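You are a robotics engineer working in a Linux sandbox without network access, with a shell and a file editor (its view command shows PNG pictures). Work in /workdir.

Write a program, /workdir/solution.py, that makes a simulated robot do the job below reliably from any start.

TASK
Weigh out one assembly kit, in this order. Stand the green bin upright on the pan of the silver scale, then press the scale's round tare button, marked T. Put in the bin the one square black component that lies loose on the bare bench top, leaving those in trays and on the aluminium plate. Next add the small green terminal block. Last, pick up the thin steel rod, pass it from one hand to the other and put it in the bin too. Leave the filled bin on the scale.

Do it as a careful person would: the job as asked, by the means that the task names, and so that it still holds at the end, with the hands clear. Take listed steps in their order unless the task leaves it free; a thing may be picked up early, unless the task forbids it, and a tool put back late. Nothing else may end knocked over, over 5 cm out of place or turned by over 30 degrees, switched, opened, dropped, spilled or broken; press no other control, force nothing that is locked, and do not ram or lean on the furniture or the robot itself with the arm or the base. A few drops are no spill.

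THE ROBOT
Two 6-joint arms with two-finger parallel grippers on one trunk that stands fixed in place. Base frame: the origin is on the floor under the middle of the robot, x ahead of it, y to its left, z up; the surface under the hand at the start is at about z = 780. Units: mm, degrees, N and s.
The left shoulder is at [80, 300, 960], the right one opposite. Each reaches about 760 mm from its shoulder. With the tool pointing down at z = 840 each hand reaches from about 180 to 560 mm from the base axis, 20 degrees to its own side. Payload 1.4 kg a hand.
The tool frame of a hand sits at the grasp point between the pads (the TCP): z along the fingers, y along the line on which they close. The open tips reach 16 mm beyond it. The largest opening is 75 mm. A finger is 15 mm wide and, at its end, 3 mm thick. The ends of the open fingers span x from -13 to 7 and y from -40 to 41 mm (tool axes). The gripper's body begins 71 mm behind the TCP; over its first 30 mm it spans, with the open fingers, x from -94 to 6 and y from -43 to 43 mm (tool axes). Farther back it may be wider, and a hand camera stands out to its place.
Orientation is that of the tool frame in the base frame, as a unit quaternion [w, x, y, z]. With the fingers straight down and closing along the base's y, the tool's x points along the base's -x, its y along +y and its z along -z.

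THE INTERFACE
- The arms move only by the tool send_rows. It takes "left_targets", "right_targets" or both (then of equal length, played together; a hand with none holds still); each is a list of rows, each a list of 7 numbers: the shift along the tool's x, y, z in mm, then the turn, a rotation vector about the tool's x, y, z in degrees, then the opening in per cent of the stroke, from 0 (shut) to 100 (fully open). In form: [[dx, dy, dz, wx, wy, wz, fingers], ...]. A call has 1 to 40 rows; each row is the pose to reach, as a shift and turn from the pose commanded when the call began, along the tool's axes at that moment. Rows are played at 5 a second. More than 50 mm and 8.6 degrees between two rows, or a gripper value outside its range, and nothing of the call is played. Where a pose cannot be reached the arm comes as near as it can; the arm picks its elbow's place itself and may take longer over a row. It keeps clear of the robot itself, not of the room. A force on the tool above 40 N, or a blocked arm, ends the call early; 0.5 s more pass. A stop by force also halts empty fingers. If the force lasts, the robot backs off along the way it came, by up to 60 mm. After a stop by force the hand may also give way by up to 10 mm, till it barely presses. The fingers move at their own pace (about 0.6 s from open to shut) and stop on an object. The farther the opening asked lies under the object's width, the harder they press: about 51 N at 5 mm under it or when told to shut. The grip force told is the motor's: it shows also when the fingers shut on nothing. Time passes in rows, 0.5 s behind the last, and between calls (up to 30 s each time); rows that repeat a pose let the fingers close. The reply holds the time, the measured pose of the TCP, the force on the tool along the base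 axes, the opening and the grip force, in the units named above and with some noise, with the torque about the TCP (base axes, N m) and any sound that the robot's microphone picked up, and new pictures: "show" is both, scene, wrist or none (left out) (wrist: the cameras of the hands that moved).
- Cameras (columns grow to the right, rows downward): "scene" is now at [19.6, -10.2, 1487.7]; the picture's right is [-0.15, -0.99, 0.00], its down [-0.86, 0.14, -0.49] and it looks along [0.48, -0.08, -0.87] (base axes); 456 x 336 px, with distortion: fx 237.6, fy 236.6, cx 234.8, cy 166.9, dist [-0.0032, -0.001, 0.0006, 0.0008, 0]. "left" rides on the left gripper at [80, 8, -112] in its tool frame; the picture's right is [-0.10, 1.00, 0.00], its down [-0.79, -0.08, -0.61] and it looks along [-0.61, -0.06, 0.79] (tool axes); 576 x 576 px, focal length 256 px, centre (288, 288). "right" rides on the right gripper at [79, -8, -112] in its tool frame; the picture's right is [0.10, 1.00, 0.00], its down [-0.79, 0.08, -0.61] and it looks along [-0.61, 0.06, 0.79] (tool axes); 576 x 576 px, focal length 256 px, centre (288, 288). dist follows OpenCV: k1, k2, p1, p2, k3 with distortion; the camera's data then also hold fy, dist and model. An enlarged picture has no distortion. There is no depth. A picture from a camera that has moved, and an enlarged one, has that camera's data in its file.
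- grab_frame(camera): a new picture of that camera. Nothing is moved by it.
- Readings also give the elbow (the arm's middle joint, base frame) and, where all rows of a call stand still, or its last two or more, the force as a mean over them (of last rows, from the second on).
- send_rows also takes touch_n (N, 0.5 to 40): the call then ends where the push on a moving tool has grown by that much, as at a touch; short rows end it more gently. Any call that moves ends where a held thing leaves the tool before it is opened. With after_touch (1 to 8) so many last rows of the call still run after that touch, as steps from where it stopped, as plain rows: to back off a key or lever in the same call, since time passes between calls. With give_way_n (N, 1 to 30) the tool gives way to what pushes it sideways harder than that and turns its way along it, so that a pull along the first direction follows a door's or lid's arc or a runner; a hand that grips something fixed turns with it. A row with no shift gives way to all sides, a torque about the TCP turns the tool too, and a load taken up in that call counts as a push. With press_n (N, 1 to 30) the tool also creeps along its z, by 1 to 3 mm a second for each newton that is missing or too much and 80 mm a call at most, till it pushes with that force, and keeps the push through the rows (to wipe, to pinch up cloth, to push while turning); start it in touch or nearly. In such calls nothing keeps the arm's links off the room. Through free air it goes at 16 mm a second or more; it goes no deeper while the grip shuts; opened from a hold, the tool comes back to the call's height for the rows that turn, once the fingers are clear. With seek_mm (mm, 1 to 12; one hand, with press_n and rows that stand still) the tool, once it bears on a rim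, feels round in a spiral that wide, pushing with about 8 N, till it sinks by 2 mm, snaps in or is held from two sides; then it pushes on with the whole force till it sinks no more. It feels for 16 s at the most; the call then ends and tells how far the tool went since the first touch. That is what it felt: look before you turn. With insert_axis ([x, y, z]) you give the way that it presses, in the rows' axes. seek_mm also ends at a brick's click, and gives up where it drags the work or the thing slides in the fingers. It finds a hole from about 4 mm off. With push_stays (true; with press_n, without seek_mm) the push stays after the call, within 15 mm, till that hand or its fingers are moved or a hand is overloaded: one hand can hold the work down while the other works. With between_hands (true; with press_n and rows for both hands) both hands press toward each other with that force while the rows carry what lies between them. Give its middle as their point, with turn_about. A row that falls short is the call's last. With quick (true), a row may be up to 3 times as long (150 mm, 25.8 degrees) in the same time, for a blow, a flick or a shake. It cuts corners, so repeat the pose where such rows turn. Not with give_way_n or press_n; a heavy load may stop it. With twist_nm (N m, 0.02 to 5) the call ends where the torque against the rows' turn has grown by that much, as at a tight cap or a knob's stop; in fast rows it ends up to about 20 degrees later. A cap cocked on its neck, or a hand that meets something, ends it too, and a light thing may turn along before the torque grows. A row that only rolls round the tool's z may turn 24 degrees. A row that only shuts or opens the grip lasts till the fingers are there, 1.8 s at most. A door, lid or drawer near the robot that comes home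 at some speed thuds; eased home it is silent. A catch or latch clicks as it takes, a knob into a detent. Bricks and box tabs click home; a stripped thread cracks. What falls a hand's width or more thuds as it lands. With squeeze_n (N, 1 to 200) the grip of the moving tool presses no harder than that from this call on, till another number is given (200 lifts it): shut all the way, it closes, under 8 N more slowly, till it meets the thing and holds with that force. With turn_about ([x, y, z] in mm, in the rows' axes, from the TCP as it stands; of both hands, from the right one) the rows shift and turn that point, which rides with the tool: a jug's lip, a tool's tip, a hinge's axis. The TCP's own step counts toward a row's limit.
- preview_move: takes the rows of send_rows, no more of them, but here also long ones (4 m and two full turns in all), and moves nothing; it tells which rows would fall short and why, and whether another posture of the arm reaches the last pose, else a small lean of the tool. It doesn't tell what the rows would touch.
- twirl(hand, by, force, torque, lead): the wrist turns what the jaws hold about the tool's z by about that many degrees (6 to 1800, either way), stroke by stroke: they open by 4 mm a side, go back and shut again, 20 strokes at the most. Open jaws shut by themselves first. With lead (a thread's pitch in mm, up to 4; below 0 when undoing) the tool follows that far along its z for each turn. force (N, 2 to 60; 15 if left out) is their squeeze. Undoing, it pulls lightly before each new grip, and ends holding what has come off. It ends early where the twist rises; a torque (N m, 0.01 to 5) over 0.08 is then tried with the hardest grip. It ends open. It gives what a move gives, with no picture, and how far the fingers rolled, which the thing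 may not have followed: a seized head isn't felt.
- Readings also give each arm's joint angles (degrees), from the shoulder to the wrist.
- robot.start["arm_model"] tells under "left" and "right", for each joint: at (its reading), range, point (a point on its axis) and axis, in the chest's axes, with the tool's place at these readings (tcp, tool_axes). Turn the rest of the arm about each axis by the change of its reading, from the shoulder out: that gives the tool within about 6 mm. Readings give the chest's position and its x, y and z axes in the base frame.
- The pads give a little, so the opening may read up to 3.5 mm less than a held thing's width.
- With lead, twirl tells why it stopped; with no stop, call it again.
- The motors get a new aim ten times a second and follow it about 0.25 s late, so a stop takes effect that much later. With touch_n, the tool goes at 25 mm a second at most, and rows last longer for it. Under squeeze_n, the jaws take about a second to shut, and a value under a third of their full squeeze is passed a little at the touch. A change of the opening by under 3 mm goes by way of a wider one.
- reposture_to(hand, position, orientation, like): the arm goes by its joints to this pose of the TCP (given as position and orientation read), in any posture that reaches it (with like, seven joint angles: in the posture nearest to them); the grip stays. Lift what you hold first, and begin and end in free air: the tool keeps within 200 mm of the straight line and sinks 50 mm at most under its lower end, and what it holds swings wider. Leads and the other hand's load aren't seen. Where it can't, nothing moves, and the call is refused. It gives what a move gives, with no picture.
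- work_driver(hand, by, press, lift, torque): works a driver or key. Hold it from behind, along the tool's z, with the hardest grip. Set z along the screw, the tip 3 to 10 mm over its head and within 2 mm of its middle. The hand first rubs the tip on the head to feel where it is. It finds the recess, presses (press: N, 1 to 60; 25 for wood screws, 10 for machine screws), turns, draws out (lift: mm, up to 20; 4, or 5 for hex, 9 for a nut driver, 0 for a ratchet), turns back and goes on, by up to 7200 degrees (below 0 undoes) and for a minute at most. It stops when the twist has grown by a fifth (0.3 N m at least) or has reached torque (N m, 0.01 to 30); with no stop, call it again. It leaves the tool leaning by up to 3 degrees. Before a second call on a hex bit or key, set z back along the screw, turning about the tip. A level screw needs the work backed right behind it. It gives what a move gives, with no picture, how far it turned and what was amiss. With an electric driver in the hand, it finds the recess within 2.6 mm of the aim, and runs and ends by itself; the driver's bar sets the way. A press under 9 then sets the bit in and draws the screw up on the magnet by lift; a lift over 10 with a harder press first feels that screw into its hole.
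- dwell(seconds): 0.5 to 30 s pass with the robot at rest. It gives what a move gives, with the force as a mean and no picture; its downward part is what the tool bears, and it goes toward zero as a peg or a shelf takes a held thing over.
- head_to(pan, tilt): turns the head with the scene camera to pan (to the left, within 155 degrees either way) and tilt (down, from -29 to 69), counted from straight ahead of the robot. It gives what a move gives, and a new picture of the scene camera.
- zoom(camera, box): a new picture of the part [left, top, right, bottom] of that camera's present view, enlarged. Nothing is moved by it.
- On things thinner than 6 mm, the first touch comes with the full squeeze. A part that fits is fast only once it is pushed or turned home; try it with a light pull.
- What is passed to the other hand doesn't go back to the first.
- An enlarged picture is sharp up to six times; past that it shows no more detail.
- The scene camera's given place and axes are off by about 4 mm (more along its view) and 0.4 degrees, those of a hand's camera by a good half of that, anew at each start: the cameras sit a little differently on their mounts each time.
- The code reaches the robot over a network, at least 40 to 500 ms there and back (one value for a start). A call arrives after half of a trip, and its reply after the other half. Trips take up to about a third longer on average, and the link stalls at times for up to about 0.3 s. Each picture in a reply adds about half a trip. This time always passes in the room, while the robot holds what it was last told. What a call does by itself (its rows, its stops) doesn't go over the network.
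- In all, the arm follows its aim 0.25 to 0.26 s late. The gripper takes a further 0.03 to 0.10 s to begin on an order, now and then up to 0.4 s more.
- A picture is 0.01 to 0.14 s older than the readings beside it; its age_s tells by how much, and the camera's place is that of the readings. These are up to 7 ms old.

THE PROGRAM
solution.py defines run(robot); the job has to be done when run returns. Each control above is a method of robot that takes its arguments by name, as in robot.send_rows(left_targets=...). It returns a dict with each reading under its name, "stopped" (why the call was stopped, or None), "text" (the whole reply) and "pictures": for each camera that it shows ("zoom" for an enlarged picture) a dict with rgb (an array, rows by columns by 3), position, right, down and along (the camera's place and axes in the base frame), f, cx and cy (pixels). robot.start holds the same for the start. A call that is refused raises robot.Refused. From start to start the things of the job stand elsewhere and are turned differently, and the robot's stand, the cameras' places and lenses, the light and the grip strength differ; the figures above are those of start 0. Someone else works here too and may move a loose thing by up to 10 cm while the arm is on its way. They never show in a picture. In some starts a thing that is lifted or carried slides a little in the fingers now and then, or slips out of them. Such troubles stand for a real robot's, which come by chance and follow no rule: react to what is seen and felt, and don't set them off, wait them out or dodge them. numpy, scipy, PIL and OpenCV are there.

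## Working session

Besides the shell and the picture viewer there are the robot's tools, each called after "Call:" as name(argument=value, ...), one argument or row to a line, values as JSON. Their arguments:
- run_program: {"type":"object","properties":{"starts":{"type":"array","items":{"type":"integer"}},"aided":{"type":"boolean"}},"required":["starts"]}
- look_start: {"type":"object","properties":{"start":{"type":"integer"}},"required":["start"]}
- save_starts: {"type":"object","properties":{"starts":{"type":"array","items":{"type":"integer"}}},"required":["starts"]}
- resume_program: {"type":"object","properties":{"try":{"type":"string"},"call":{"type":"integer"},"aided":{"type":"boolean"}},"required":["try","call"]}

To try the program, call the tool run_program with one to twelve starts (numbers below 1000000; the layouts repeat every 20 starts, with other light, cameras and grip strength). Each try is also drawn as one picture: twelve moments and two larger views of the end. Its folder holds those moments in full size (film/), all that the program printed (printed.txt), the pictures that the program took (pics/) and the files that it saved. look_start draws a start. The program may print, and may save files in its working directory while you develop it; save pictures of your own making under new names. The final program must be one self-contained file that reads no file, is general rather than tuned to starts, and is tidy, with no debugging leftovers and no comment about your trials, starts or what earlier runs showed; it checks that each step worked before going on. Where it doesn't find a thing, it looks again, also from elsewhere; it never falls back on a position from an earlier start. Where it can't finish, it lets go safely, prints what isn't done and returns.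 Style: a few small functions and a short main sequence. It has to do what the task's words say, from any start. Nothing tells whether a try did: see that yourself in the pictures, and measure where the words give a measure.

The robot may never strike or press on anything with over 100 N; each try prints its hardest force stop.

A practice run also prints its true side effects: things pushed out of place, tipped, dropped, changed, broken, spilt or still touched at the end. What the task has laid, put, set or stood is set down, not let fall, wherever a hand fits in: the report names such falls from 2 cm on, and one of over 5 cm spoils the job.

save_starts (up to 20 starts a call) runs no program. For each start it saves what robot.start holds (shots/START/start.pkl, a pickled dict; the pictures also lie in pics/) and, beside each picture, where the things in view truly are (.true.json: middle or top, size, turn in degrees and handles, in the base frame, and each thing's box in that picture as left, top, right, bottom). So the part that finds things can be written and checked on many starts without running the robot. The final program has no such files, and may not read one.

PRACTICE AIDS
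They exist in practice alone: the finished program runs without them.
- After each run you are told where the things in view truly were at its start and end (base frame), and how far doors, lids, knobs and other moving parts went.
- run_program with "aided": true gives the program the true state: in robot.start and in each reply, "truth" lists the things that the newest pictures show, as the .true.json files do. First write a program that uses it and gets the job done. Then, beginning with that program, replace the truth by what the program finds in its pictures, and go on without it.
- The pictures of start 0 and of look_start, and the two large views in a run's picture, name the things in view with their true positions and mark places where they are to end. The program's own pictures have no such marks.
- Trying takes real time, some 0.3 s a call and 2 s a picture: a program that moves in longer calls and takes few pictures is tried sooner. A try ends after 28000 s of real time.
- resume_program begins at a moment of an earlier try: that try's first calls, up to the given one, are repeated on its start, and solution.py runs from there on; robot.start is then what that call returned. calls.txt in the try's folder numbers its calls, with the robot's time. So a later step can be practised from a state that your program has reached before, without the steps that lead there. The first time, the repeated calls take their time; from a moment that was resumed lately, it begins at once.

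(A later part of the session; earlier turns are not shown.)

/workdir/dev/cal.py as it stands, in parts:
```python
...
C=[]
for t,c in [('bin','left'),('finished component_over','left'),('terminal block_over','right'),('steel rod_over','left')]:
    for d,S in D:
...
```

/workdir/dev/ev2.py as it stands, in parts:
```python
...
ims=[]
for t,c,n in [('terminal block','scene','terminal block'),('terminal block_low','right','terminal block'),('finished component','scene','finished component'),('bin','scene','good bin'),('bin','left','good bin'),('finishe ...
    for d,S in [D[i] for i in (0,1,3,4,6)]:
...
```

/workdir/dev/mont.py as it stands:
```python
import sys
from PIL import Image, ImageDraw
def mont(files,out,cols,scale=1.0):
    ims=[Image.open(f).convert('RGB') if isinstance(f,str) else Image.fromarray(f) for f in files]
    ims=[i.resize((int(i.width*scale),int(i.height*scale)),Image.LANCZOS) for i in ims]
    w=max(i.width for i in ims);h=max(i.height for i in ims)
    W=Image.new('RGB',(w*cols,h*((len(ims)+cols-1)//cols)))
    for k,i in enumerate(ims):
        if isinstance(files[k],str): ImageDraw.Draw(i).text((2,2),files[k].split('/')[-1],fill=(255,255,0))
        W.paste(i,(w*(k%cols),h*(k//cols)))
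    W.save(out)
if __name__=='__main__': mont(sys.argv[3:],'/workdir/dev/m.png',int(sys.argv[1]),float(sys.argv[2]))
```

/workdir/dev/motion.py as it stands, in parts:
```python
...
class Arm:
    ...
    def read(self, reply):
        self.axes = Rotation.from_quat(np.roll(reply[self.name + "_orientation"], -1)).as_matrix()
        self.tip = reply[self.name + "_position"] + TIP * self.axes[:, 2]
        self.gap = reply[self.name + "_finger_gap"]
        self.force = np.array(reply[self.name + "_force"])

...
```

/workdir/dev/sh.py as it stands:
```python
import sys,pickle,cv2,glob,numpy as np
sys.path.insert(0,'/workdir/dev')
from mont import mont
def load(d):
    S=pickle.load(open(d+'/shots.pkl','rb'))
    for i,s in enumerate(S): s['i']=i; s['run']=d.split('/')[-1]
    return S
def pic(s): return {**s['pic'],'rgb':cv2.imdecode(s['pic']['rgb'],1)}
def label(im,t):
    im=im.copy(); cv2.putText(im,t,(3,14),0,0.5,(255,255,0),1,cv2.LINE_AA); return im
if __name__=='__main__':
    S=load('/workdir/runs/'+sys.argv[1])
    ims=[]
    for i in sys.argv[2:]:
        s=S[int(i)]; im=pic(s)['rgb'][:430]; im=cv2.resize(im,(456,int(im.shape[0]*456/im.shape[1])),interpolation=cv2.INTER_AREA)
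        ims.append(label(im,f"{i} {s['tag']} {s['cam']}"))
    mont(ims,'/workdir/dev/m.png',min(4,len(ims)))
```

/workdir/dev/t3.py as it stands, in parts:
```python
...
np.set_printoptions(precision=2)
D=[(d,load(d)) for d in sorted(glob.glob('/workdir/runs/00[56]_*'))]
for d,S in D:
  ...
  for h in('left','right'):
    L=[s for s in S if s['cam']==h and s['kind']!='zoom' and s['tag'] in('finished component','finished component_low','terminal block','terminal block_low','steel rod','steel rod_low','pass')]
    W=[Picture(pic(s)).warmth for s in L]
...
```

```bash
cd /workdir && cat > src/1_base.py <<'E'
"""Weigh out one assembly kit: bin on the scale, tare, then component, terminal block and rod.

Lengths are in mm and angles in degrees, in the base frame. The head camera finds things. The arms
are soft and misread their own pose, so each approach is corrected with that hand's camera.
"""
from itertools import product
from typing import NamedTuple

import cv2
import numpy as np
from scipy.optimize import least_squares
from scipy.spatial import ConvexHull
from scipy.spatial.transform import Rotation

UP = np.array([0.0, 0.0, 1.0])
BENCH = 780.0   # height of the bench top
CRUISE = 895.0  # fingertips at this height pass over everything on the bench
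TIP = 16.0      # the fingertips lie this far beyond the TCP
STROKE = 75.0   # widest opening
REACH = 497.0   # shoulder to wrist, with the elbow still a little bent


class Missed(Exception):
    """An attempt failed, but can be made again."""


class Unfinished(Exception):
    """A step cannot be done."""


# ---------------------------------------------------------------- geometry

def turn(axis, degrees):
    return Rotation.from_euler(axis, degrees, degrees=True).as_matrix()


def attitude(yaw=0.0, pitch=0.0, roll=0.0):
    """Tool axes: fingers down, swung ahead by pitch and to the left by roll, then turned by yaw."""
    return turn("ZXY", [yaw, roll, 180 - pitch])


def rotvec(matrix):
    return Rotation.from_matrix(matrix).as_rotvec(degrees=True)


def heading(vector):
    return np.degrees(np.arctan2(vector[1], vector[0]))


def wrap(degrees, period=360):
    return (degrees + period / 2) % period - period / 2


class Pose(NamedTuple):
    at: np.ndarray
    axes: np.ndarray = np.eye(3)

    @property
    def yaw(self):
        return heading(self.axes[:, 0])

    def place(self, local):
        return np.asarray(local) @ self.axes.T + self.at

    def local(self, points):
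        return (np.asarray(points) - self.at) @ self.axes

    def shifted(self, shift):
        return Pose(self.at + shift, self.axes)

    def __matmul__(self, local):
        return Pose(self.place(local.at), self.axes @ local.axes)


def slab(length, width, radius, *heights):
    """Points round a rectangle with rounded corners, at each of the heights."""
    arc = np.radians([0, 22.5, 45, 67.5, 90])
    corner = np.c_[length / 2 - radius * (1 - np.cos(arc)), width / 2 - radius * (1 - np.sin(arc))]
    return np.array([[sx * x, sy * y, z] for x, y in corner for sx, sy, z in product((1, -1), (1, -1), heights)])


class Thing:
    """A convex thing, as points about its middle with the long side along x. The face always shows
    the thing's colour; the walls below it may mirror their surroundings instead."""

    def __init__(self, name, colour, face, *foot):
        self.name, self.colour, self.face = name, colour, face
        self.shape = np.concatenate([face, *foot])
        self.half = np.abs(self.shape).max(axis=0)
        self.symmetry = 90 if self.half[0] == self.half[1] else 180


BIN = Thing("green bin", "green", np.r_[slab(152, 102, 9, 30), slab(156, 106, 11, 27)], slab(146, 96, 7, -30))
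SCALE = Thing("scale", "grey", slab(220, 170, 18, 9), slab(220, 170, 18, -9))
COMPONENT = Thing("black component", "black", slab(25, 25, 2, 3), slab(25, 25, 2, -3))
BLOCK = Thing("terminal block", "green", np.r_[slab(32, 7, 1, 7), slab(32, 9, 1, -7)])
ROD = Thing("steel rod", "grey", slab(6, 6, 3, 72.5, -72.5)[:, ::-1])

# On the scale: the middle of a bin that stands on the pan, the display and the tare button.
ON_PAN, DISPLAY, BUTTON = Pose((20, 0, 39)), Pose((-86, 0, 9)), Pose((-86, -55, 12))
# Boxes, as pose and half sizes: the walls of the bin, and the plate that carries the robot's shoulders.
WALLS = [(Pose((75.5 * side, 0, 0)), (2.5, 53, 30)) for side in (1, -1)]
WALLS += [(Pose((0, 50.5 * side, 0)), (78, 2.5, 30)) for side in (1, -1)]
SHELF = Pose((37, 0, 860)), (115, 408, 75)


def finger(opening, side):
    """Points along the edges of one finger, in tool axes from the fingertips."""
    back = np.arange(0.0, 88.0, 4.0)
    wide = np.interp(back, [0, 51, 61, 71], [7, 57, 72, 95])
    thick = np.interp(back, [0, 21, 48, 71], [3, 6, 15, 25])
    return np.concatenate([np.c_[x + 0 * back, side * (opening / 2 + y + 0 * back), -back]
                           for x, y in product((7, -wide), (0, thick))])


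def hand(opening):
    """Points on both fingers, the gripper's body and its camera."""
    body = product((-94, -44, 6), (-48, 48), (-87, -130))
    camera = product((66, 94), (-22, 22), (-114, -142))
    return np.concatenate([finger(opening, 1), finger(opening, -1), [*body, *camera]])


E
cat > src/2_vision.py <<'E'
# ---------------------------------------------------------------- pictures

class Picture:
    """One picture with its camera. Warmth tells the brown bench from all else; `grey` is the warmth
    that this camera gives to a grey surface."""

    def __init__(self, name, data, grey=0.0):
        self.name, self.grey, self.rgb = name, grey, data["rgb"]
        self.f, self.centre = data["f"], np.array([data["cx"], data["cy"]]) - 0.5
        self.camera = Pose(np.array(data["position"]), np.array([data["right"], data["down"], data["along"]]).T)
        red, self.light, blue = cv2.split(cv2.GaussianBlur(np.log(np.float32(self.rgb) + 4), (0, 0), 1.0))
        self.warmth = red - blue - grey
        self.green = self.light - (red + blue) / 2 > 0.25
        self.hidden = np.pad(np.zeros(np.subtract(blue.shape, 2), bool), 1, constant_values=True)

    def project(self, points):
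        seen = self.camera.local(points)
        return self.f * seen[..., :2] / np.maximum(seen[..., 2:], 5) + self.centre

    def on_plane(self, pixels, height):
        rays = np.c_[(pixels - self.centre) / self.f, np.ones(len(pixels))] @ self.camera.axes.T
        return self.camera.at + rays * (height - self.camera.at[2]) / np.minimum(rays[:, 2:], -0.05)

    def cover(self, pixels):
        """Mask of the convex hull of the pixels."""
        hull = cv2.convexHull(np.int32(np.round(pixels)))
        return cv2.fillConvexPoly(np.zeros(self.hidden.shape, np.uint8), hull, 1) > 0

    def from_above(self, pose, ahead, across):
        """Brightness of the patch round a pose, upright as seen from above, at 3 pixels to the mm."""
        x, y = np.mgrid[3 * ahead:-3 * ahead:-1, 3 * across:-3 * across:-1] / 3
        pixels = np.float32(self.project(pose.place(np.dstack([x, y, 0 * x]))))
        return cv2.remap(self.light, pixels, None, cv2.INTER_LINEAR)


def grow(mask, pixels):
    return cv2.distanceTransform(np.uint8(~mask), cv2.DIST_L2, 5) <= pixels


def patches(picture, thing, near):
    """Outlines of the patches that stand out from the bench, and the mask of all that could hide the
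    thing. For small things that includes whatever is broad, such as trays and plates with their contents."""
    mask, hidden = picture.green | (picture.warmth < 0.18), picture.hidden
    if thing is BIN:
        mask = ~grow(~grow(picture.green, 10), 10)
    elif thing is SCALE:
        hidden = hidden | grow(picture.green, 4)
    else:
        distance = max(picture.camera.local(near.place(thing.shape))[:, 2].min(), 50)
        broad = 1.3 * np.hypot(*thing.half[1:]) * picture.f / distance + 2
        hidden = hidden | grow(~grow(~mask, broad), broad + 2)
    outlines, _ = cv2.findContours(np.uint8(mask & ~hidden), cv2.RETR_EXTERNAL, cv2.CHAIN_APPROX_NONE)
    return [outline[:, 0] for outline in outlines if cv2.contourArea(outline) > 60], hidden


def has_colour(picture, patch, colour):
    if colour == "black":
        return np.median(picture.light[patch]) < np.median(picture.light[grow(patch, 12) & ~patch]) - 0.3
    return (picture.green[patch].mean() > 0.25) == (colour == "green")


def fit(picture, thing, edge, start, doubt):
    """Fit the thing's outline to the edge pixels; gives the misfit and the pose. Doubt tells how far
    height and tilt may be off."""
    def posed(change):
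        return Pose(start.at + change[:3], turn("zyx", change[3:6]) @ start.axes)

    def outside(points):
        sides = ConvexHull(picture.project(points)).equations
        return (edge @ sides[:, :2].T + sides[:, 2]).max(axis=1) + 0.5

    def misfit(change, softness):
        pose, blur = posed(change), change[6]
        off = np.clip(0, outside(pose.place(thing.shape)) + blur, outside(pose.place(thing.face)) + blur)
        off = np.sign(off) * softness * np.sqrt(np.log1p((off / softness) ** 2) * 100 / len(edge))
        return np.r_[1.5 * off / softness, change / (50, 50, doubt, 30, doubt, doubt, 0.3 if thing is BIN else 1)]

    rough = least_squares(misfit, np.zeros(7), args=(10,), max_nfev=30, ftol=1e-4)
    fine = least_squares(misfit, rough.x, args=(1.5,), max_nfev=30, ftol=1e-4)
    return fine.cost, posed(fine.x)


def locate(picture, thing, near, least=0.7, doubt=0.1):
    """The pose of the thing, at about the height of the pose `near`; None if no patch has its shape
    with an overlap of `least`."""
    def shown(points, pose):
        return picture.cover(picture.project(pose.place(points))) & ~hidden

    outlines, hidden = patches(picture, thing, near)
    doubtful, found = grow(hidden, 2), None
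    for outline in outlines:
        patch = picture.cover(outline) & ~hidden
        outer = grow(~picture.cover(outline), 4) & ~doubtful
        edge = outline[outer[outline[:, 1], outline[:, 0]]]
        middle, sides, yaw = cv2.minAreaRect(np.float32(picture.on_plane(outline, near.at[2])[:, :2]))
        yaw = near.yaw + wrap(yaw + 90 * (sides[1] > sides[0]) - near.yaw, thing.symmetry)
        starts = [start for start in (near, Pose(np.array([*middle, near.at[2]]), turn("z", yaw)))
                  if 0.4 < shown(thing.shape, start).sum() / patch.sum() < 2.5 and shown(thing.shape, start)[patch].any()]
        if not starts or len(edge) < 0.3 * len(outline) or not has_colour(picture, patch, thing.colour):
            continue
        fits = [fit(picture, thing, edge[::1 + len(edge) // 200], start, doubt) for start in starts]
        pose = min(fits, key=lambda result: result[0])[1]
        whole = ConvexHull(picture.project(pose.place(thing.face))).volume
        overlap = shown(thing.shape, pose)[patch].sum() / max((shown(thing.face, pose) | patch).sum(), whole / 2)
        if overlap > least:
            least, found = overlap, pose
            picture.dbg = overlap, edge, min(f[0] for f in fits)  #DBG
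    LOG("   LOC", thing.name, picture.name, found and (found.at, round(found.yaw, 1), np.degrees(found.axes[:2, 2]), "d", found.at - near.at, "m%.2f c%.0f" % (picture.dbg[0], picture.dbg[2])))  #DBG
    return found


def locate_button(picture, near):
    """The pose of the dark disc with the white T, or None."""
    mark = cv2.circle(np.ones((66, 66), np.float32), (33, 33), 27, 0, -1)
    mark[17:23, 16:40] = mark[17:46, 25:31] = 1.6
    match = cv2.matchTemplate(picture.from_above(near, 40, 40), cv2.GaussianBlur(mark, (0, 0), 2), cv2.TM_CCOEFF_NORMED)
    ahead, across = 40 - (np.array(np.unravel_index(match.argmax(), match.shape)) + 33) / 3
    LOG("   LOC button", ahead, across, float(match.max()))  #DBG
    return near @ Pose((ahead, across, 0)) if match.max() > 0.55 else None


def differ(display, other):
    """Whether two pictures of the display show different figures."""
    LOG("   DISPLAY", float(cv2.matchTemplate(display, other[15:-15, 18:-18], cv2.TM_CCOEFF_NORMED).max()))  #DBG
    return cv2.matchTemplate(display, other[15:-15, 18:-18], cv2.TM_CCOEFF_NORMED).max() < 0.88


E
cat > dev/ev.py <<'E'
from sh import *
import time
def LOG(*a): pass
exec(''.join(open(f).read() for f in sorted(glob.glob('/workdir/src/*.py'))))
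np.set_printoptions(precision=1,suppress=True,linewidth=200)
NAMES={'good bin':BIN,'parts scale':SCALE,'finished component':COMPONENT,'terminal block':BLOCK,'steel rod':ROD}
def tool(s,h):
    A=Rotation.from_quat(np.roll(s['last'][h+'_orientation'],-1)).as_matrix()
    return Pose(s['last'][h+'_position']+TIP*A[:,2],A)
def greys(d,S):
    g={}
    p=Picture('',pic([s for s in S if s['kind']=='head_to'][0])); u,v=np.int32(p.project(np.array([100,0,900.]))); g['scene']=np.median(p.warmth[v-10:v+10,u-30:u+30])
    for h in('left','right'):
        L=[s for s in S if s['cam']==h and s['kind']!='zoom']
        g[h]=np.median(Picture('',pic(L[0])).warmth[500:560,240:340]) if L else 0
    return g
def P(s,g):
    p=Picture(s['cam'],pic(s),g[s['cam']])
    if s['cam']!='scene':
        for side in(1,-1): p.hidden|=grow(p.cover(p.project(tool(s,s['cam']).place(finger(s['last'][s['cam']+'_finger_gap'],side)))),p.f*0.025)
    return p
def true(s,n):
    t=s['truth'][n]; return Pose(np.array(t['centre']),turn('z',wrap(t['yaw']+(0 if n=='terminal block' else 90),180)))
def draw(p,thing,pose,t):
    im=(255*(p.rgb/255.)**.7).astype(np.uint8); im[p.hidden]//=2
    if pose is not None:
        cv2.polylines(im,[np.int32(cv2.convexHull(np.float32(p.project(pose.place(thing.shape))))*16)],True,(255,0,255),1,cv2.LINE_AA,4)
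        e=p.dbg[1][::3]; im[e[:,1],e[:,0]]=(255,255,0)
    return label(im[:336] if im.shape[0]>400 and 'rod_' not in t else im,t)
E
cat > dev/ev1.py <<'E'
from ev import *
jobs={'scale':[('tileR','scene'),('scale','scene'),('tared','scene')],'bin':[('tileL','scene'),('tared','scene'),('bin','left'),('finished component_over','left'),('terminal block_over','right'),('steel rod_over','left')],
'component':[('tileL','scene'),('tileR','scene'),('finished component','scene'),('finished component','left'),('finished component_low','left')],'block':[('tileL','scene'),('tileR','scene'),('terminal block','scene'),('terminal block','right'),('terminal block_low','right')],'rod':[('tileL','scene'),('tileR','scene'),('steel rod','scene'),('steel rod','right'),('steel rod_low','right'),('pass','left')]}
D=[(d,load(d)) for d in sorted(glob.glob('/workdir/runs/00[56]_*'))]; ims=[]
for k in sys.argv[1:]:
  n=[x for x in NAMES if k in x][0]
  for t,c in jobs[k]:
    o=[];t0=time.time()
    for d,S in D:
        g=greys(d,S); s=[s for s in S if s['tag']==t and s['cam']==c][-1]; p=P(s,g); T=true(s,n)
        r=locate(p,NAMES[n],T,.5,3 if k=='bin' and c!='scene' else .1)
        o.append('None' if r is None else '%s %.1f %s%.2f'%(r.at-T.at,wrap(r.yaw-T.yaw,180),np.degrees(r.axes[:2,2]) if c!='scene' and k=='bin' else '',p.dbg[0]))
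        if c!='scene' or t=='tared': ims.append(draw(p,NAMES[n],r,s['run']+' '+t))
    print(k,t,c,'%.1fs'%((time.time()-t0)/len(D)),' | '.join(o).replace('  ',' ').replace(' -0. ]',']').replace(' 0. ]',']'))
mont(ims,'/workdir/dev/m.png',7,0.46)
E
cd dev && python3 ev1.py scale bin component block rod
cat > t2.py <<'E'
from ev import *
import ev
ev.LOG=lambda *a: print(*[round(x,2) if isinstance(x,float) else x for x in a[1:]],end=' | ') if 'LOC ' in a[0] or 'DISP' in a[0] else 0
D=[(d,load(d)) for d in sorted(glob.glob('/workdir/runs/00[56]_*'))]
for d,S in D:
    g=greys(d,S); G=lambda t:[s for s in S if s['tag']==t][-1]
    locate_button(P(G('button'),g),true(G('button'),'parts scale')@BUTTON)
    T=locate(P(G('scale'),g),SCALE,true(G('scale'),'parts scale'))
    I=[cv2.morphologyEx(P(G(t),g).from_above(T@DISPLAY,14,30),cv2.MORPH_BLACKHAT,np.ones((15,15))) for t in ('scale','bin_on','tared','finished component_done','terminal block_done','steel rod_done')]
    print('   ',end='')
    for a,b in zip(I,I[1:]): differ(a,b)
    print('same',end=' '); differ(I[0],I[2]); print()
E
python3 t2.py
```

```text
scale tileR scene 0.2s [11.6 -2.2] -0.0 0.99 | [-6.6 3.9] 0.3 0.99 | [-0.7 -1.7] -0.1 0.98 | [-5.2 -2.] -0.4 0.99 | [ 0.1 4.8] 0.4 0.99 | [-5.6 -1.4] 0.2 0.97 | [-3.8 -5.2] -0.3 0.98
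scale scale scene 0.1s [11.5 -2.2] -0.0 0.99 | [-6.8 3.9] 0.2 0.99 | [-1. -1.8] -0.1 0.98 | [-5. -1.3] -0.0 0.98 | [ 0.1 4.5] 0.5 0.99 | [-6.2 -1.4] 0.4 0.98 | [-4. -5.3] -0.4 0.99
scale tared scene 0.1s [11.5 -2.2] 0.1 0.98 | [-6.4 3.8] 0.4 0.98 | [-0.5 -1.5] 0.1 0.97 | [-4.4 -1.3] -0.2 0.98 | [ 0.6 4.5] 0.3 0.98 | [-5.3 -1.5] 0.3 0.97 | [-3.4 -5.4] -0.3 0.98
bin tileL scene 0.1s [12.9 -0.9] 0.0 0.99 | [-4.7 4.9] -0.0 0.99 | [1.8 0.3] 0.1 0.96 | [-3.5 -2.7] 0.1 0.98 | [1.4 6.6] 0.4 0.99 | [-6.2 -2.1] 0.4 0.99 | [-0.9 -5.2] 0.1 0.98
bin tared scene 0.1s [14.1 -2.6] -0.5 0.99 | [-3.7 2.8] 0.3 0.99 | [ 2. -2. 0.] -0.9 0.96 | [-4.3 -1.3] -0.1 1.00 | [3. 5.2] -0.2 0.99 | [-5.1 -0.8] -0.3 0.98 | [-2.1 -5.1] -0.2 0.99
bin bin left 0.1s [-0.3 -1.9 6. ] -2.6 [ 0. -1.3]0.99 | [ 6.1 -1.5 4.8] 2.9 [ 0.2]1.00 | [1.6 1.2 0.6] -1.1 [ 1.1 -1.4]1.00 | [-3.4 0.1 2.9] -0.4 [ 0.6 -2.4]1.00 | [-3.3 -0.6 7.6] -2.6 [-2.8 -0.2]1.00 | [ 2.3 -4.1 5.7] 0.6 [-0.3 0.2]1.00 | [ 0.3 -3.3 1.5] -1.9 [1.9 0.8]1.00
bin finished component_over left 0.1s [ -7.4 -10.6 16.8] -2.2 [1.3 1.6]0.97 | [ 2.9 -4.  7.8] 3.5 [-0.3 0.9]0.97 | [-3.6 -2.7 13.3] 0.1 [2.2 2.5]0.97 | [-2.5 -4.9 8.2] 0.1 [-1.2 -1.4]0.97 | [ -2.5 -10.9 10.8] -2.6 [-2.8 2.2]0.98 | [ 0.1 -6.4 7.8] 1.2 [-0.9 1.3]0.97 | [ 3.3 -0.7 2.4] -1.3 [2.5 0.1]0.98
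bin terminal block_over right 0.1s [2.1 9.3 8.6] -0.1 [-1.8 1.8]1.00 | [ 0.8 -0.7 5.3] 1.2 [-0.4 1.7]0.99 | [-0.8 2.9 4.3] -1.9 [0.8 0.3]1.00 | [ 1.7 -4.5 1.2] -0.2 [0.9 2.3]0.99 | [10.7 -9.2 0.4] 2.2 [-0.3 6.3]0.99 | [ 2. -5.2 3.8] 1.6 [0. 2.]1.00 | [-2.6 2.3 3.8] -0.5 [ 0.7 -0.1]1.00
bin steel rod_over left 0.1s [-0.4 -8.6 12.5] -2.3 [-1.1 -1.6]0.99 | [ 1.6 -0.3 10.7] -0.6 [ 4. -1.7]0.99 | [2.4 3.8 8. ] -4.6 [ 2. -1.2]0.99 | [-1.6 0.7 9.5] -3.6 [ 2. -1.5]0.99 | [-2.1 -3. 13.1] -3.4 [ 2.2 -4.4]0.98 | [-0.6 -3. 10.4] -3.1 [2.4 1.3]1.00 | [ 4. -0.3 2.1] -2.2 [2.3 0.5]1.00
component tileL scene 0.1s [ 9.2 -2.1] 0.5 0.76 | [-7.  3.2] 3.7 0.74 | [-1.8 1.1] 1.9 0.79 | [-2.9 -2.7] 2.4 0.74 | [-1.  3.9] 1.7 0.72 | [-6.3 -2.2] 0.8 0.81 | [-2.5 -6.] 0.2 0.80
component tileR scene 0.1s [ 9.7 -2.2] 2.4 0.80 | [-6.6 3.3] -0.9 0.77 | [-1.8 0.6] 3.7 0.76 | None | None | [-5.7 -2.1] 2.5 0.76 | [-3. -3.6] -0.1 0.93
component finished component scene 0.1s [10.5 -1.7] -0.2 0.93 | [-6.2 3.4] -0.2 0.91 | [-1.4 0.5] -0.0 0.93 | [-1.6 -2.4] 0.2 0.89 | [-0.7 3.7] 1.2 0.90 | [-5.5 -2.2] -0.7 0.91 | [-1.7 -5.4] -0.8 0.91
component finished component left 0.2s [ 2.1 -5.2] -1.7 0.92 | [ 4.3 -1.5] 3.4 0.92 | [ 1.6 0.7] -1.4 0.92 | [-0.8 -2.] -1.9 0.92 | [-3.4 -5.] -1.5 0.92 | [ 1.4 -4.8] 0.4 0.91 | [ 1.4 -1.9] -0.5 0.91
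component finished component_low left 0.1s [ 1.9 -5.3] -3.1 0.93 | [ 3.5 -2.1] 3.3 0.94 | [ 1. -0.1] -0.8 0.96 | [-0.6 -3.] -1.5 0.93 | [-5. -5. -0.] -1.2 0.92 | [ 0.9 -5.3] -0.3 0.83 | [ 1.6 -1.9] 0.1 0.92
block tileL scene 0.1s [-118.9 383.5 ] -3.6 0.56 | None | None | [-6.8 0.2] -0.3 0.95 | [0. 4.1] -0.5 0.88 | None | [-5.9 -5.] -1.4 0.85
block tileR scene 0.1s [11.1 -3. ] -0.9 0.93 | [-7.5 3.9] -0.7 0.85 | [-2.3 -4. ] -1.2 0.93 | [-7. -0. 0.] -2.2 0.89 | [ 0.6 4.] -2.1 0.93 | [-6.5 -1.1] -1.0 0.96 | [-5.8 -5.1] -1.2 0.85
block terminal block scene 0.1s [10.9 -3.1] -1.9 0.93 | [-7.4 3.9] -0.8 0.95 | [-2.7 -3.9] -1.1 0.93 | [-7.1 -0. ] 0.0 0.92 | [0.4 4.2] -0.8 0.95 | [-6.8 -1. ] -0.8 0.97 | [-5.3 -5.1] -1.1 0.94
block terminal block right 0.1s [6.5 2.9] 1.7 0.93 | [-1.4 0. ] 2.4 0.93 | [-0.4 4.2] -1.3 0.95 | [-1.7 -1.8] 0.2 0.94 | [ 2.6 -3.2] 6.9 0.97 | [-1.4 -1.5] 3.7 0.94 | [-3.  2.3] -0.0 0.95
block terminal block_low right 0.1s [4.7 3.3] 1.8 0.94 | [-1.1 0.5] 3.6 0.95 | [-0.9 3.9] -0.9 0.95 | [-1.4 -1.7] 1.4 0.96 | [ 1.7 -1.4] 8.2 0.93 | [-1.5 -0.2] 4.5 0.94 | [-3.1 1.3] 0.4 0.94
rod tileL scene 0.1s None | None | None | [-0.3 1.2] -0.1 0.80 | [ 3.7 3.5] 0.4 0.81 | None | None
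rod tileR scene 0.1s [13.3 -2.8] -0.0 0.89 | [-4.5 3.1] 0.3 0.75 | [-0.9 -3.3] -0.1 0.88 | [-0.2 1.1] -0.1 0.85 | [ 0.7 3.6] 0.5 0.72 | [-3. -1.7] 0.2 0.77 | [-0.5 -3.8] -0.3 0.79
rod steel rod scene 0.1s [12. -2.8] -0.1 0.91 | [-5.  2.8] 0.3 0.86 | [-2.1 -3.5] -0.2 0.90 | [-1.2 0.8] -0.2 0.92 | [ 1.8 3.1] 0.4 0.88 | [-4.5 -1.9] 0.2 0.89 | [-1.9 -4.] -0.4 0.88
rod steel rod right 0.1s [4.5 2.8] 0.9 0.95 | [ 0.3 -3. ] 1.4 0.95 | [-0.6 4.8] -1.2 0.95 | [ 0.7 -1.2] -0.4 0.92 | [ 3.1 -7.9] 4.8 0.89 | [-0.2 -5.5] 2.7 0.94 | [-2.3 2.5] -0.1 0.93
rod steel rod_low right 0.1s [3.9 2.7] 0.9 0.91 | [ 0.9 -2.4] 1.5 0.93 | [0.4 4.5] -1.3 0.95 | [ 1.6 -0.4] -0.4 0.92 | [ 3.1 -5.6] 4.8 0.92 | [ 0.3 -4.5] 2.7 0.92 | [-2.3 2.5] -0.0 0.95
rod pass left 0.1s [ 337.1 -637.7 ] -27.2 0.68 | [-10.3 -17.9] 3.0 0.63 | None | [-13.2 -18.1] -3.5 0.67 | [-26.5 -28.2] -1.3 0.58 | None | [ 5.7 -3. ] -2.2 0.83
13.33 9.0 0.66 |    0.63 | 0.71 | 0.83 | 0.67 | 0.68 | same 0.98 | 
5.67 2.67 0.75 |    0.63 | 0.7 | 0.84 | 0.64 | 0.73 | same 0.99 | 
-3.33 -5.0 0.87 |    0.62 | 0.7 | 0.81 | 0.61 | 0.73 | same 0.98 | 
1.0 -8.0 0.86 |    0.67 | 0.77 | 0.86 | 0.75 | 0.79 | same 0.98 | 
10.67 -3.67 0.85 |    0.6 | 1.0 | 0.91 | 0.86 | 1.0 | same 0.61 | 
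7.0 -0.67 0.76 |    0.59 | 0.68 | 0.83 | 0.6 | 0.72 | same 0.99 | 
0.67 0.67 0.77 |    0.64 | 0.74 | 0.86 | 0.68 | 0.77 | same 0.99 | 
```

```bash
cd /workdir/dev && cat > t4.py <<'E'
from ev import *
D=[(d,load(d)) for d in sorted(glob.glob('/workdir/runs/00[56]_*'))]
ims=[];im2=[];im3=[]
for d,S in D:
    g=greys(d,S); s=[s for s in S if s['tag']=='pass'][-1]; p=P(s,g); T=true(s,'steel rod')
    o,h=patches(p,ROD,T)
    im=(255*(p.rgb/255.)**.6).astype(np.uint8)
    m=im.copy(); m[p.warmth<.18]=(0,0,255); m[h]//=3
    cv2.polylines(m,[np.int32(cv2.convexHull(np.float32(p.project(T.place(ROD.shape))))*16)],True,(255,0,255),1,cv2.LINE_AA,4)
    ims.append(im[60:330,190:340]); im2.append(m[60:330,190:340])
    s=[s for s in S if s['tag']=='steel rod_over'][-1]; p=P(s,g); im3.append((255*(p.rgb/255.)**.6).astype(np.uint8)[60:330,200:350])
mont(ims+im2+im3,'m.png',7,1.5)
E
python3 t4.py && echo OK
```

```text
OK
```

View /workdir/dev/m.png

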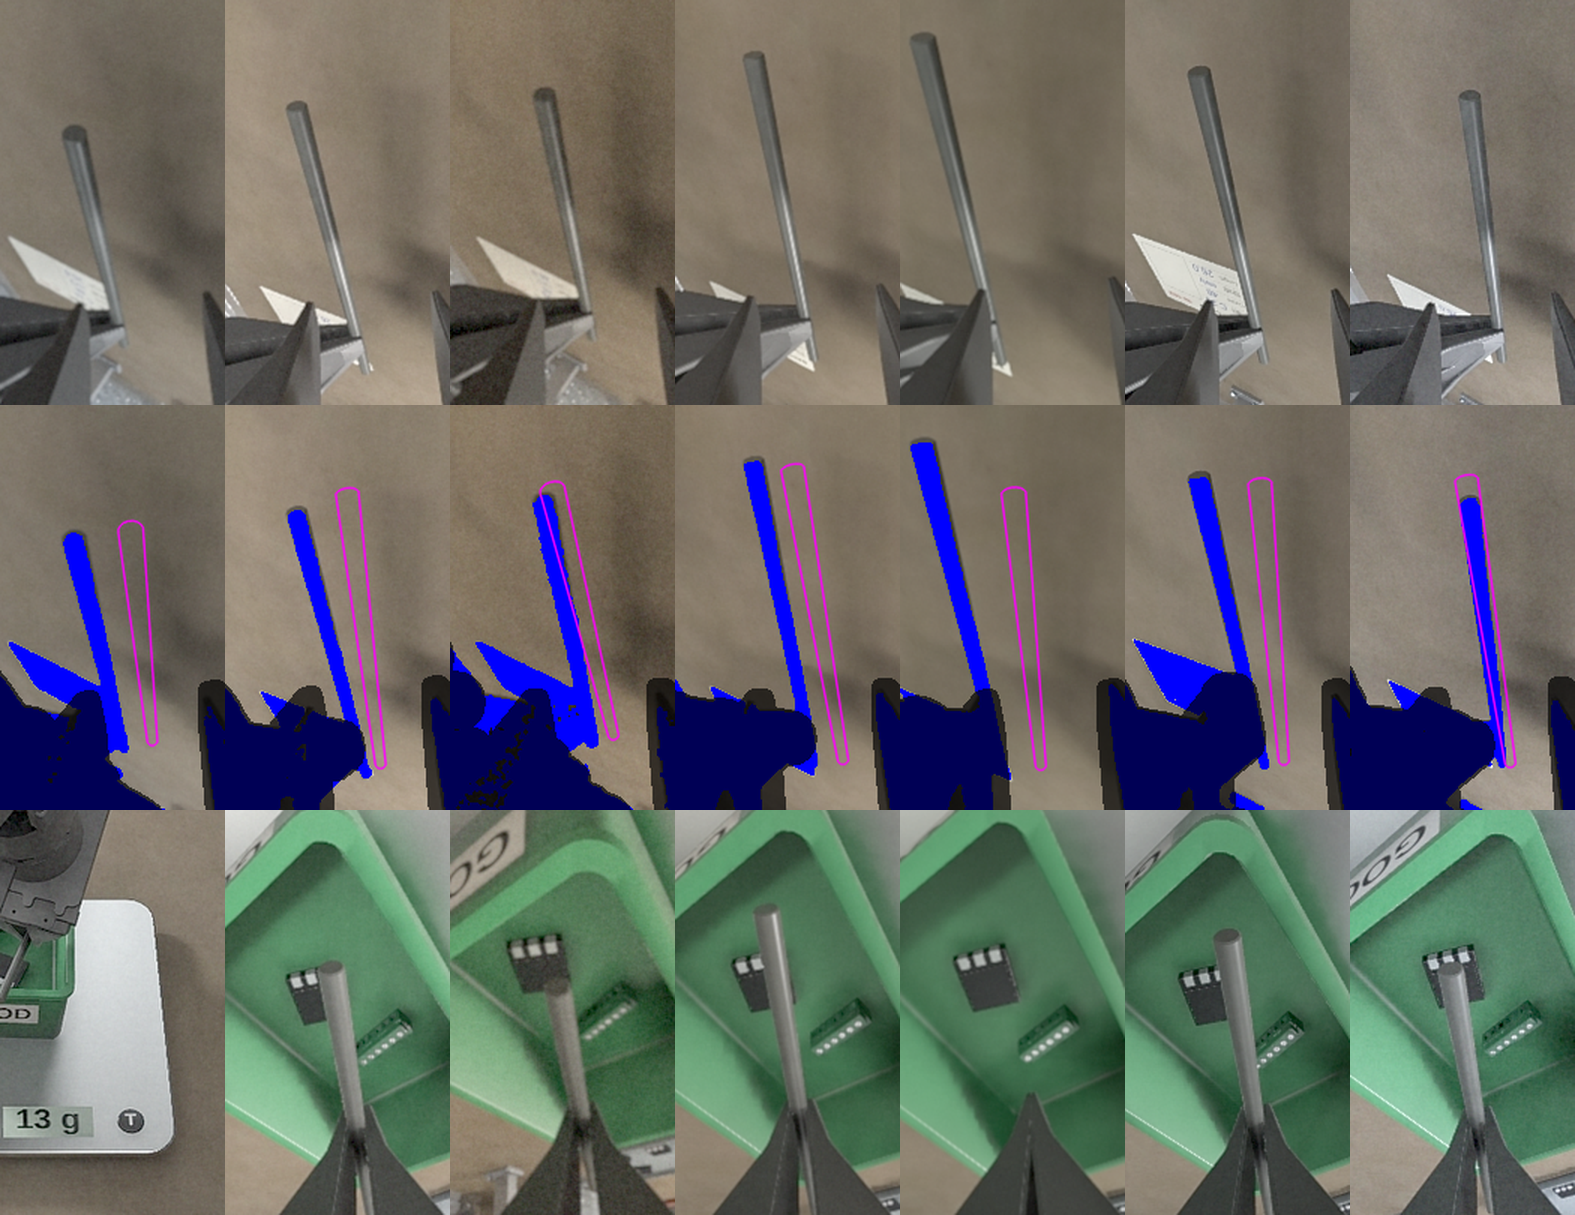

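```bash
cd /workdir/dev && cat > t4.py <<'E'
from ev import *
D=[(d,load(d)) for d in sorted(glob.glob('/workdir/runs/006_*'))]
ims=[]
for t in ('rod_pass','rod_in','rod_held'):
  for d,S in D:
    g=greys(d,S); s=[s for s in S if s['tag']==t][-1]; p=P(s,g); T=true(s,'steel rod'); p.hidden[380:]=True
    r=locate(p,ROD,T,.5,8); L=tool(s,'left'); R=tool(s,'right')
    print(t,s['run'],'true-giver',T.at-R.at,'true in taker(read)',L.local(T.at), r and ('fit',L.local(r.at),'slope %.1f'%np.degrees(r.axes[2,0]),'%.2f'%p.dbg[0]),s['truth']['steel rod'].get('tilt'))
    if t!='rod_in': ims.append(draw(p,ROD,r,'rod_'+s['run'])[:420,40:400])
for d,S in D:
    s=[s for s in S if s['tag']=='pass_in'][-1]; ims.append(cv2.resize((255*(pic(s)['rgb']/255)**.6).astype(np.uint8)[150:290,240:360],None,fx=3,fy=3,interpolation=cv2.INTER_CUBIC))
mont(ims,'m.png',6,.75)
E
python3 t4.py && echo OK
```

```text
rod_pass 006_start1 true-giver [-34.7  -2.2   4.8] true in taker(read) [ 2.2 -0.9 17.6] None 41
rod_pass 006_start10 true-giver [-39.2  -3.5  -0.5] true in taker(read) [10.5 -0.4 18. ] None 50
rod_pass 006_start16 true-giver [-39.7  -3.2   2.1] true in taker(read) [ 8.   2.4 17.5] ('fit', array([ 33.5, -12.8,  22.2]), 'slope 13.5', '0.83') 52
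rod_pass 006_start3 true-giver [-39.   -3.7  11.5] true in taker(read) [ 5.4 -6.2 12. ] None 51
rod_pass 006_start5 true-giver [-38.2  -2.8   6.3] true in taker(read) [ 6.5  1.8 15.5] None 53
rod_pass 006_start6 true-giver [-40.7  -1.9   2. ] true in taker(read) [ 5.2 -0.5 17. ] ('fit', array([ 5.9, -3. , 18.5]), 'slope 3.1', '0.78') 44
rod_in 006_start1 true-giver [-34.8  -2.1   4.8] true in taker(read) [-6.8  1.3 -6.8] None 41
rod_in 006_start10 true-giver [-39.2  -3.5  -0.5] true in taker(read) [-4.4  1.1 -3.3] None 50
rod_in 006_start16 true-giver [-39.8  -3.3   2.1] true in taker(read) [-0.8  2.  -7.7] None 52
rod_in 006_start3 true-giver [-38.2  -5.8   9.5] true in taker(read) [ 1.6 -7.   7.3] ('fit', array([ 49.3, -27.9,   6.7]), 'slope 9.1', '0.60') 47
rod_in 006_start5 true-giver [-38.3  -2.8   6.3] true in taker(read) [-3.4 -0.7 -9.2] None 53
rod_in 006_start6 true-giver [-40.8  -1.8   2.1] true in taker(read) [-4.4  0.5 -6.6] None 44
rod_held 006_start1 true-giver [-33.8  43.4 -33.8] true in taker(read) [-5.6 10.  -7.7] None 42
rod_held 006_start10 true-giver [-40.5  40.3 -41.8] true in taker(read) [-3.4  7.6 -4.1] None 51
rod_held 006_start16 true-giver [-36.3  44.5 -28.5] true in taker(read) [-0.4 10.2 -8.7] None 53
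rod_held 006_start3 true-giver [-30.7  37.7 -75.4] true in taker(read) [-2.3 15.7 24.9] None 3
rod_held 006_start5 true-giver [-41.7  45.9 -39.8] true in taker(read) [-2.5 11.1 -9. ] None 54
rod_held 006_start6 true-giver [-38.8  40.4 -31.3] true in taker(read) [-3.9 -0.7 -6.3] None 45
OK
```

View /workdir/dev/m.png

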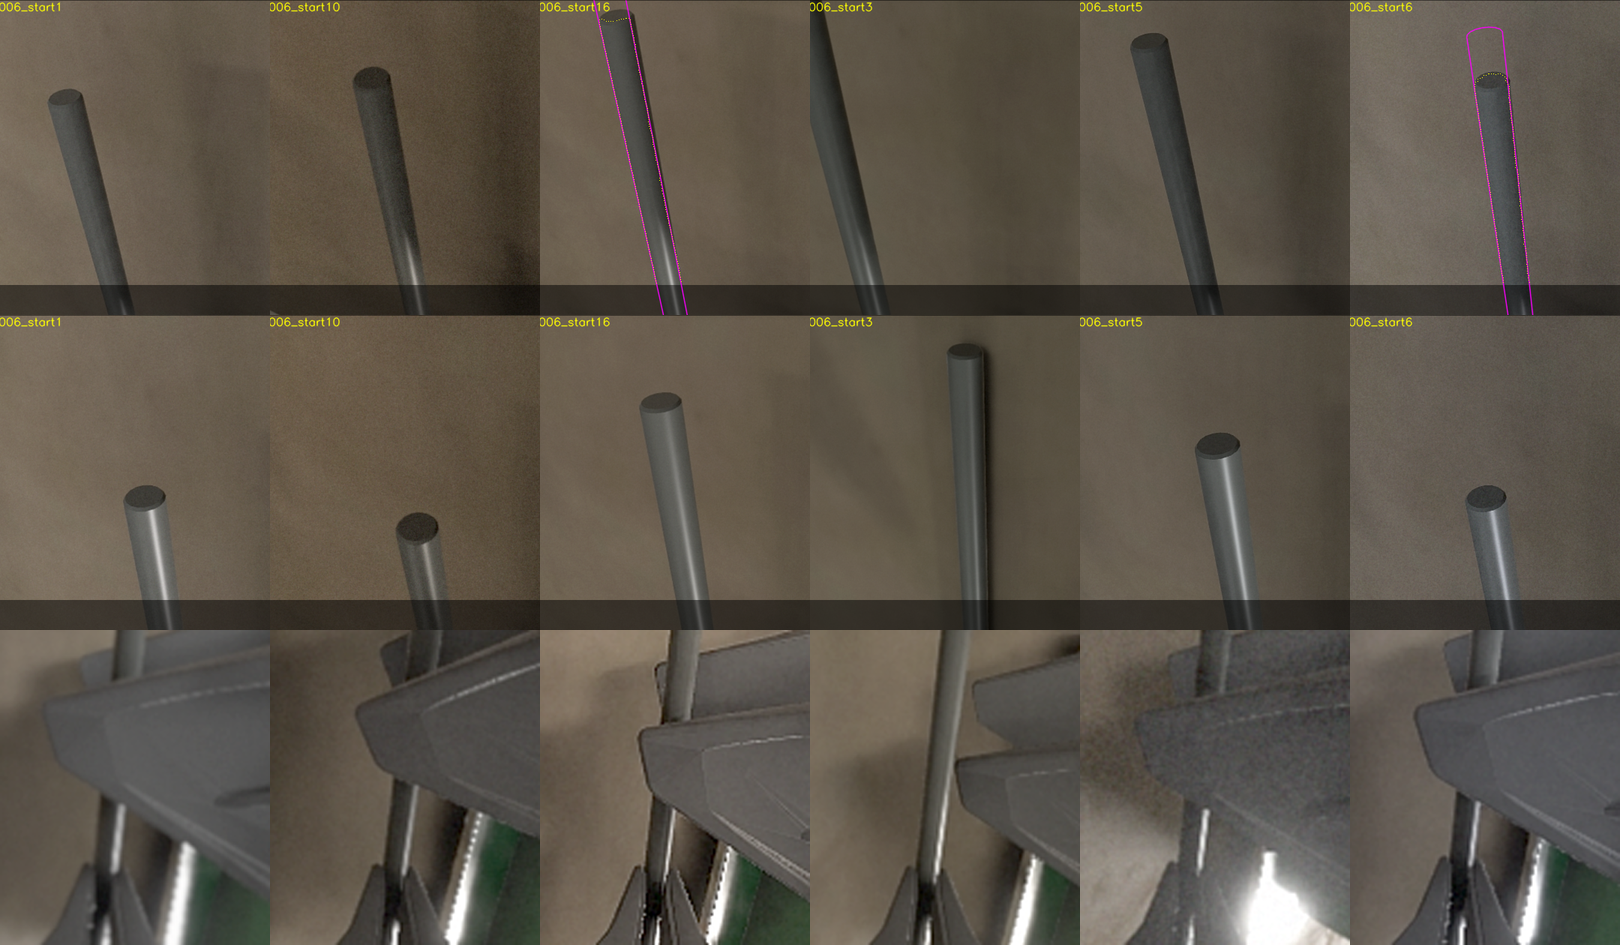

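```bash
cd /workdir && python3 - <<'E'
s=open('src/2_vision.py').read()
new='''def locate_raised_rod(picture):
    """The pose of a level rod in the air, or None. It has to run from its free end out of the foot of
    the picture, before the bare bench; its width in each row tells how far away it is."""
    bench = np.log(np.float32(cv2.medianBlur(picture.rgb, 151)) + 4)
    unlike = np.hypot(picture.light - bench[..., 1], picture.warmth + picture.grey - bench[..., 0] + bench[..., 2])
    _, labels, sizes, _ = cv2.connectedComponentsWithStats(np.uint8(grow(~grow(unlike < 0.17, 4), 4)))
    patch = labels == np.argmax([0, *sizes[1:, cv2.CC_STAT_HEIGHT]])
    rows = np.flatnonzero(patch.any(axis=1))
    left, right = patch[rows].argmax(axis=1), patch.shape[1] - patch[rows, ::-1].argmax(axis=1)
    pixels = np.c_[(left + right - 1) / 2, rows]
    rays = np.c_[pixels - picture.centre, np.full(len(rows), picture.f)]
    heights = picture.camera.place(rays * 2 * ROD.half[1] / (right - left)[:, None])[:, 2]
    line = picture.on_plane(pixels, np.median(heights))
    sure = line[np.abs(heights - np.median(heights)) < 8]
    if len(sure) < max(len(rows) / 2, 100) or len(rows) == len(patch):
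        return None
    rod = Pose(sure.mean(axis=0), turn("z", heading([1, np.polyfit(sure[:, 0], sure[:, 1], 1)[0]])))
    picture.dbg = patch, heights, len(sure), len(rows)  #DBG
    return rod @ Pose((rod.local(line[0])[0] + ROD.half[0] + 1.5, 0, 0))


def locate_button'''
s=s.replace('def locate_button',new)
open('src/2_vision.py','w').write(s)
E
cd dev && cat > t4.py <<'E'
from ev import *
D=[(d,load(d)) for d in sorted(glob.glob('/workdir/runs/006_*'))]
ims=[]
for t in ('rod_pass','rod_in','rod_held'):
  for d,S in D:
    g=greys(d,S); s=[s for s in S if s['tag']==t][-1]; q=pic(s); q['rgb']=q['rgb'][:420]; p=Picture('left',q,g['left']); T=true(s,'steel rod')
    t0=time.time(); r=locate_raised_rod(p); L=tool(s,'left'); R=tool(s,'right')
    print(t,s['run'],'%.2f'%(time.time()-t0), r and ('fit',L.local(r.at),r.at-T.at,round(r.yaw,1),p.dbg[2:],p.dbg[1][30::40]-r.at[2]))
E
python3 t4.py
```

```text
rod_pass 006_start1 0.02 ('fit', array([ -0.2, -11.4,   9.3]), array([-0.6, -3.6, 13.1]), np.float64(1.4), (291, 302), array([ 0.2,  0.2,  0.1,  0. , -1.8, -0.1, -0.1]))
rod_pass 006_start10 0.01 ('fit', array([11.8, -8.3, 18.5]), array([-0.8, -7.1,  3.6]), np.float64(-1.7), (319, 332), array([-0.1,  0.7, -1.1, -0.3,  0.7,  1.7, -0.4,  0.7]))
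rod_pass 006_start16 0.01 ('fit', array([ 11.5, -11.2,  17.8]), array([ -3.2, -11.9,   6.6]), np.float64(-1.2), (398, 408), array([-0.7,  0.8,  0.5,  0.3,  0. , -0.3, -0.6,  1.3,  1. ,  0.7]))
rod_pass 006_start3 0.01 None
rod_pass 006_start5 0.01 ('fit', array([  9.2, -10.5,   8.1]), array([-5.1, -6.5, 12. ]), np.float64(-0.3), (366, 376), array([-0.3, -0.3, -0.3, -0.3,  1.3,  1.3, -0.4, -0.5, -0.5]))
rod_pass 006_start6 0.02 ('fit', array([ 1.5, -3. , 18. ]), array([ 3.8, -1.9,  1.7]), np.float64(-1.6), (315, 325), array([ 0.5,  0.3,  0.1, -0.1, -0.3, -0.6, -0.9, -3.8]))
rod_in 006_start1 0.02 ('fit', array([ -7.1,  -9.5, -15.3]), array([-2.7, -4.1, 12.8]), np.float64(1.1), (174, 187), array([ 0.1, -0.3, -0.6, -0. ]))
rod_in 006_start10 0.01 ('fit', array([-0.9, -8. , -4.4]), array([-3.6, -7.9,  4.4]), np.float64(-2.4), (133, 146), array([0.4, 0.4, 0.3]))
rod_in 006_start16 0.02 ('fit', array([  4.6, -12.1,  -7.9]), array([ -5.1, -12.5,   6.8]), np.float64(-1.5), (295, 308), array([-0.3,  0.1, -0.4,  0. ,  0.5,  1.1,  0.5]))
rod_in 006_start3 0.02 None
rod_in 006_start5 0.02 ('fit', array([  1.3, -12.5, -17.5]), array([-7.2, -6. , 11.8]), np.float64(-0.5), (238, 251), array([-0.2, -0.5,  0.1, -0.2,  0.5,  0.1]))
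rod_in 006_start6 0.02 ('fit', array([-8.5, -2.2, -5.7]), array([ 4.2, -1.9,  2. ]), np.float64(-1.6), (187, 198), array([ 1.5,  1. ,  0.3, -0.4,  0.3]))
rod_held 006_start1 0.02 ('fit', array([-8. , -1.4, -8.6]), array([ 2. , -8.2,  8.1]), np.float64(-0.1), (183, 194), array([ 1.1, -0.5,  0.1, -0.5,  0.2]))
rod_held 006_start10 0.01 ('fit', array([-1.3, -1.8, -0.9]), array([-0.2, -9.8,  2.4]), np.float64(-1.7), (146, 158), array([-0.4,  0.2, -0.1,  0.6]))
rod_held 006_start16 0.02 ('fit', array([ 4.3, -3.4, -4.1]), array([ -2.9, -14.4,   3.2]), np.float64(-1.4), (307, 317), array([-0.7, -1.5,  0.1, -0.7, -0.2,  0.3,  0.9,  1.5]))
rod_held 006_start3 0.02 ('fit', array([ 10.4,  -2.5, -12.5]), array([-24.3,   2.2,  36.1]), np.float64(-5.9), (370, 392), array([-2.9, -0.3, -1.9, -1.3,  1.6,  2.3,  0.7,  0.3,  2.4,  4.7]))
rod_held 006_start5 0.02 ('fit', array([ -0.3,  -0.9, -12. ]), array([-3.1, -8.6,  8.7]), np.float64(-0.5), (253, 264), array([ 0.7,  0.3, -0.2,  0.4, -0.2,  0.4]))
rod_held 006_start6 0.02 ('fit', array([-8.6, -3.7, -4.1]), array([ 5.1, -2.8,  1.4]), np.float64(-1.1), (183, 194), array([ 0.5,  1.1, -0.9,  1. ,  0.2]))
```

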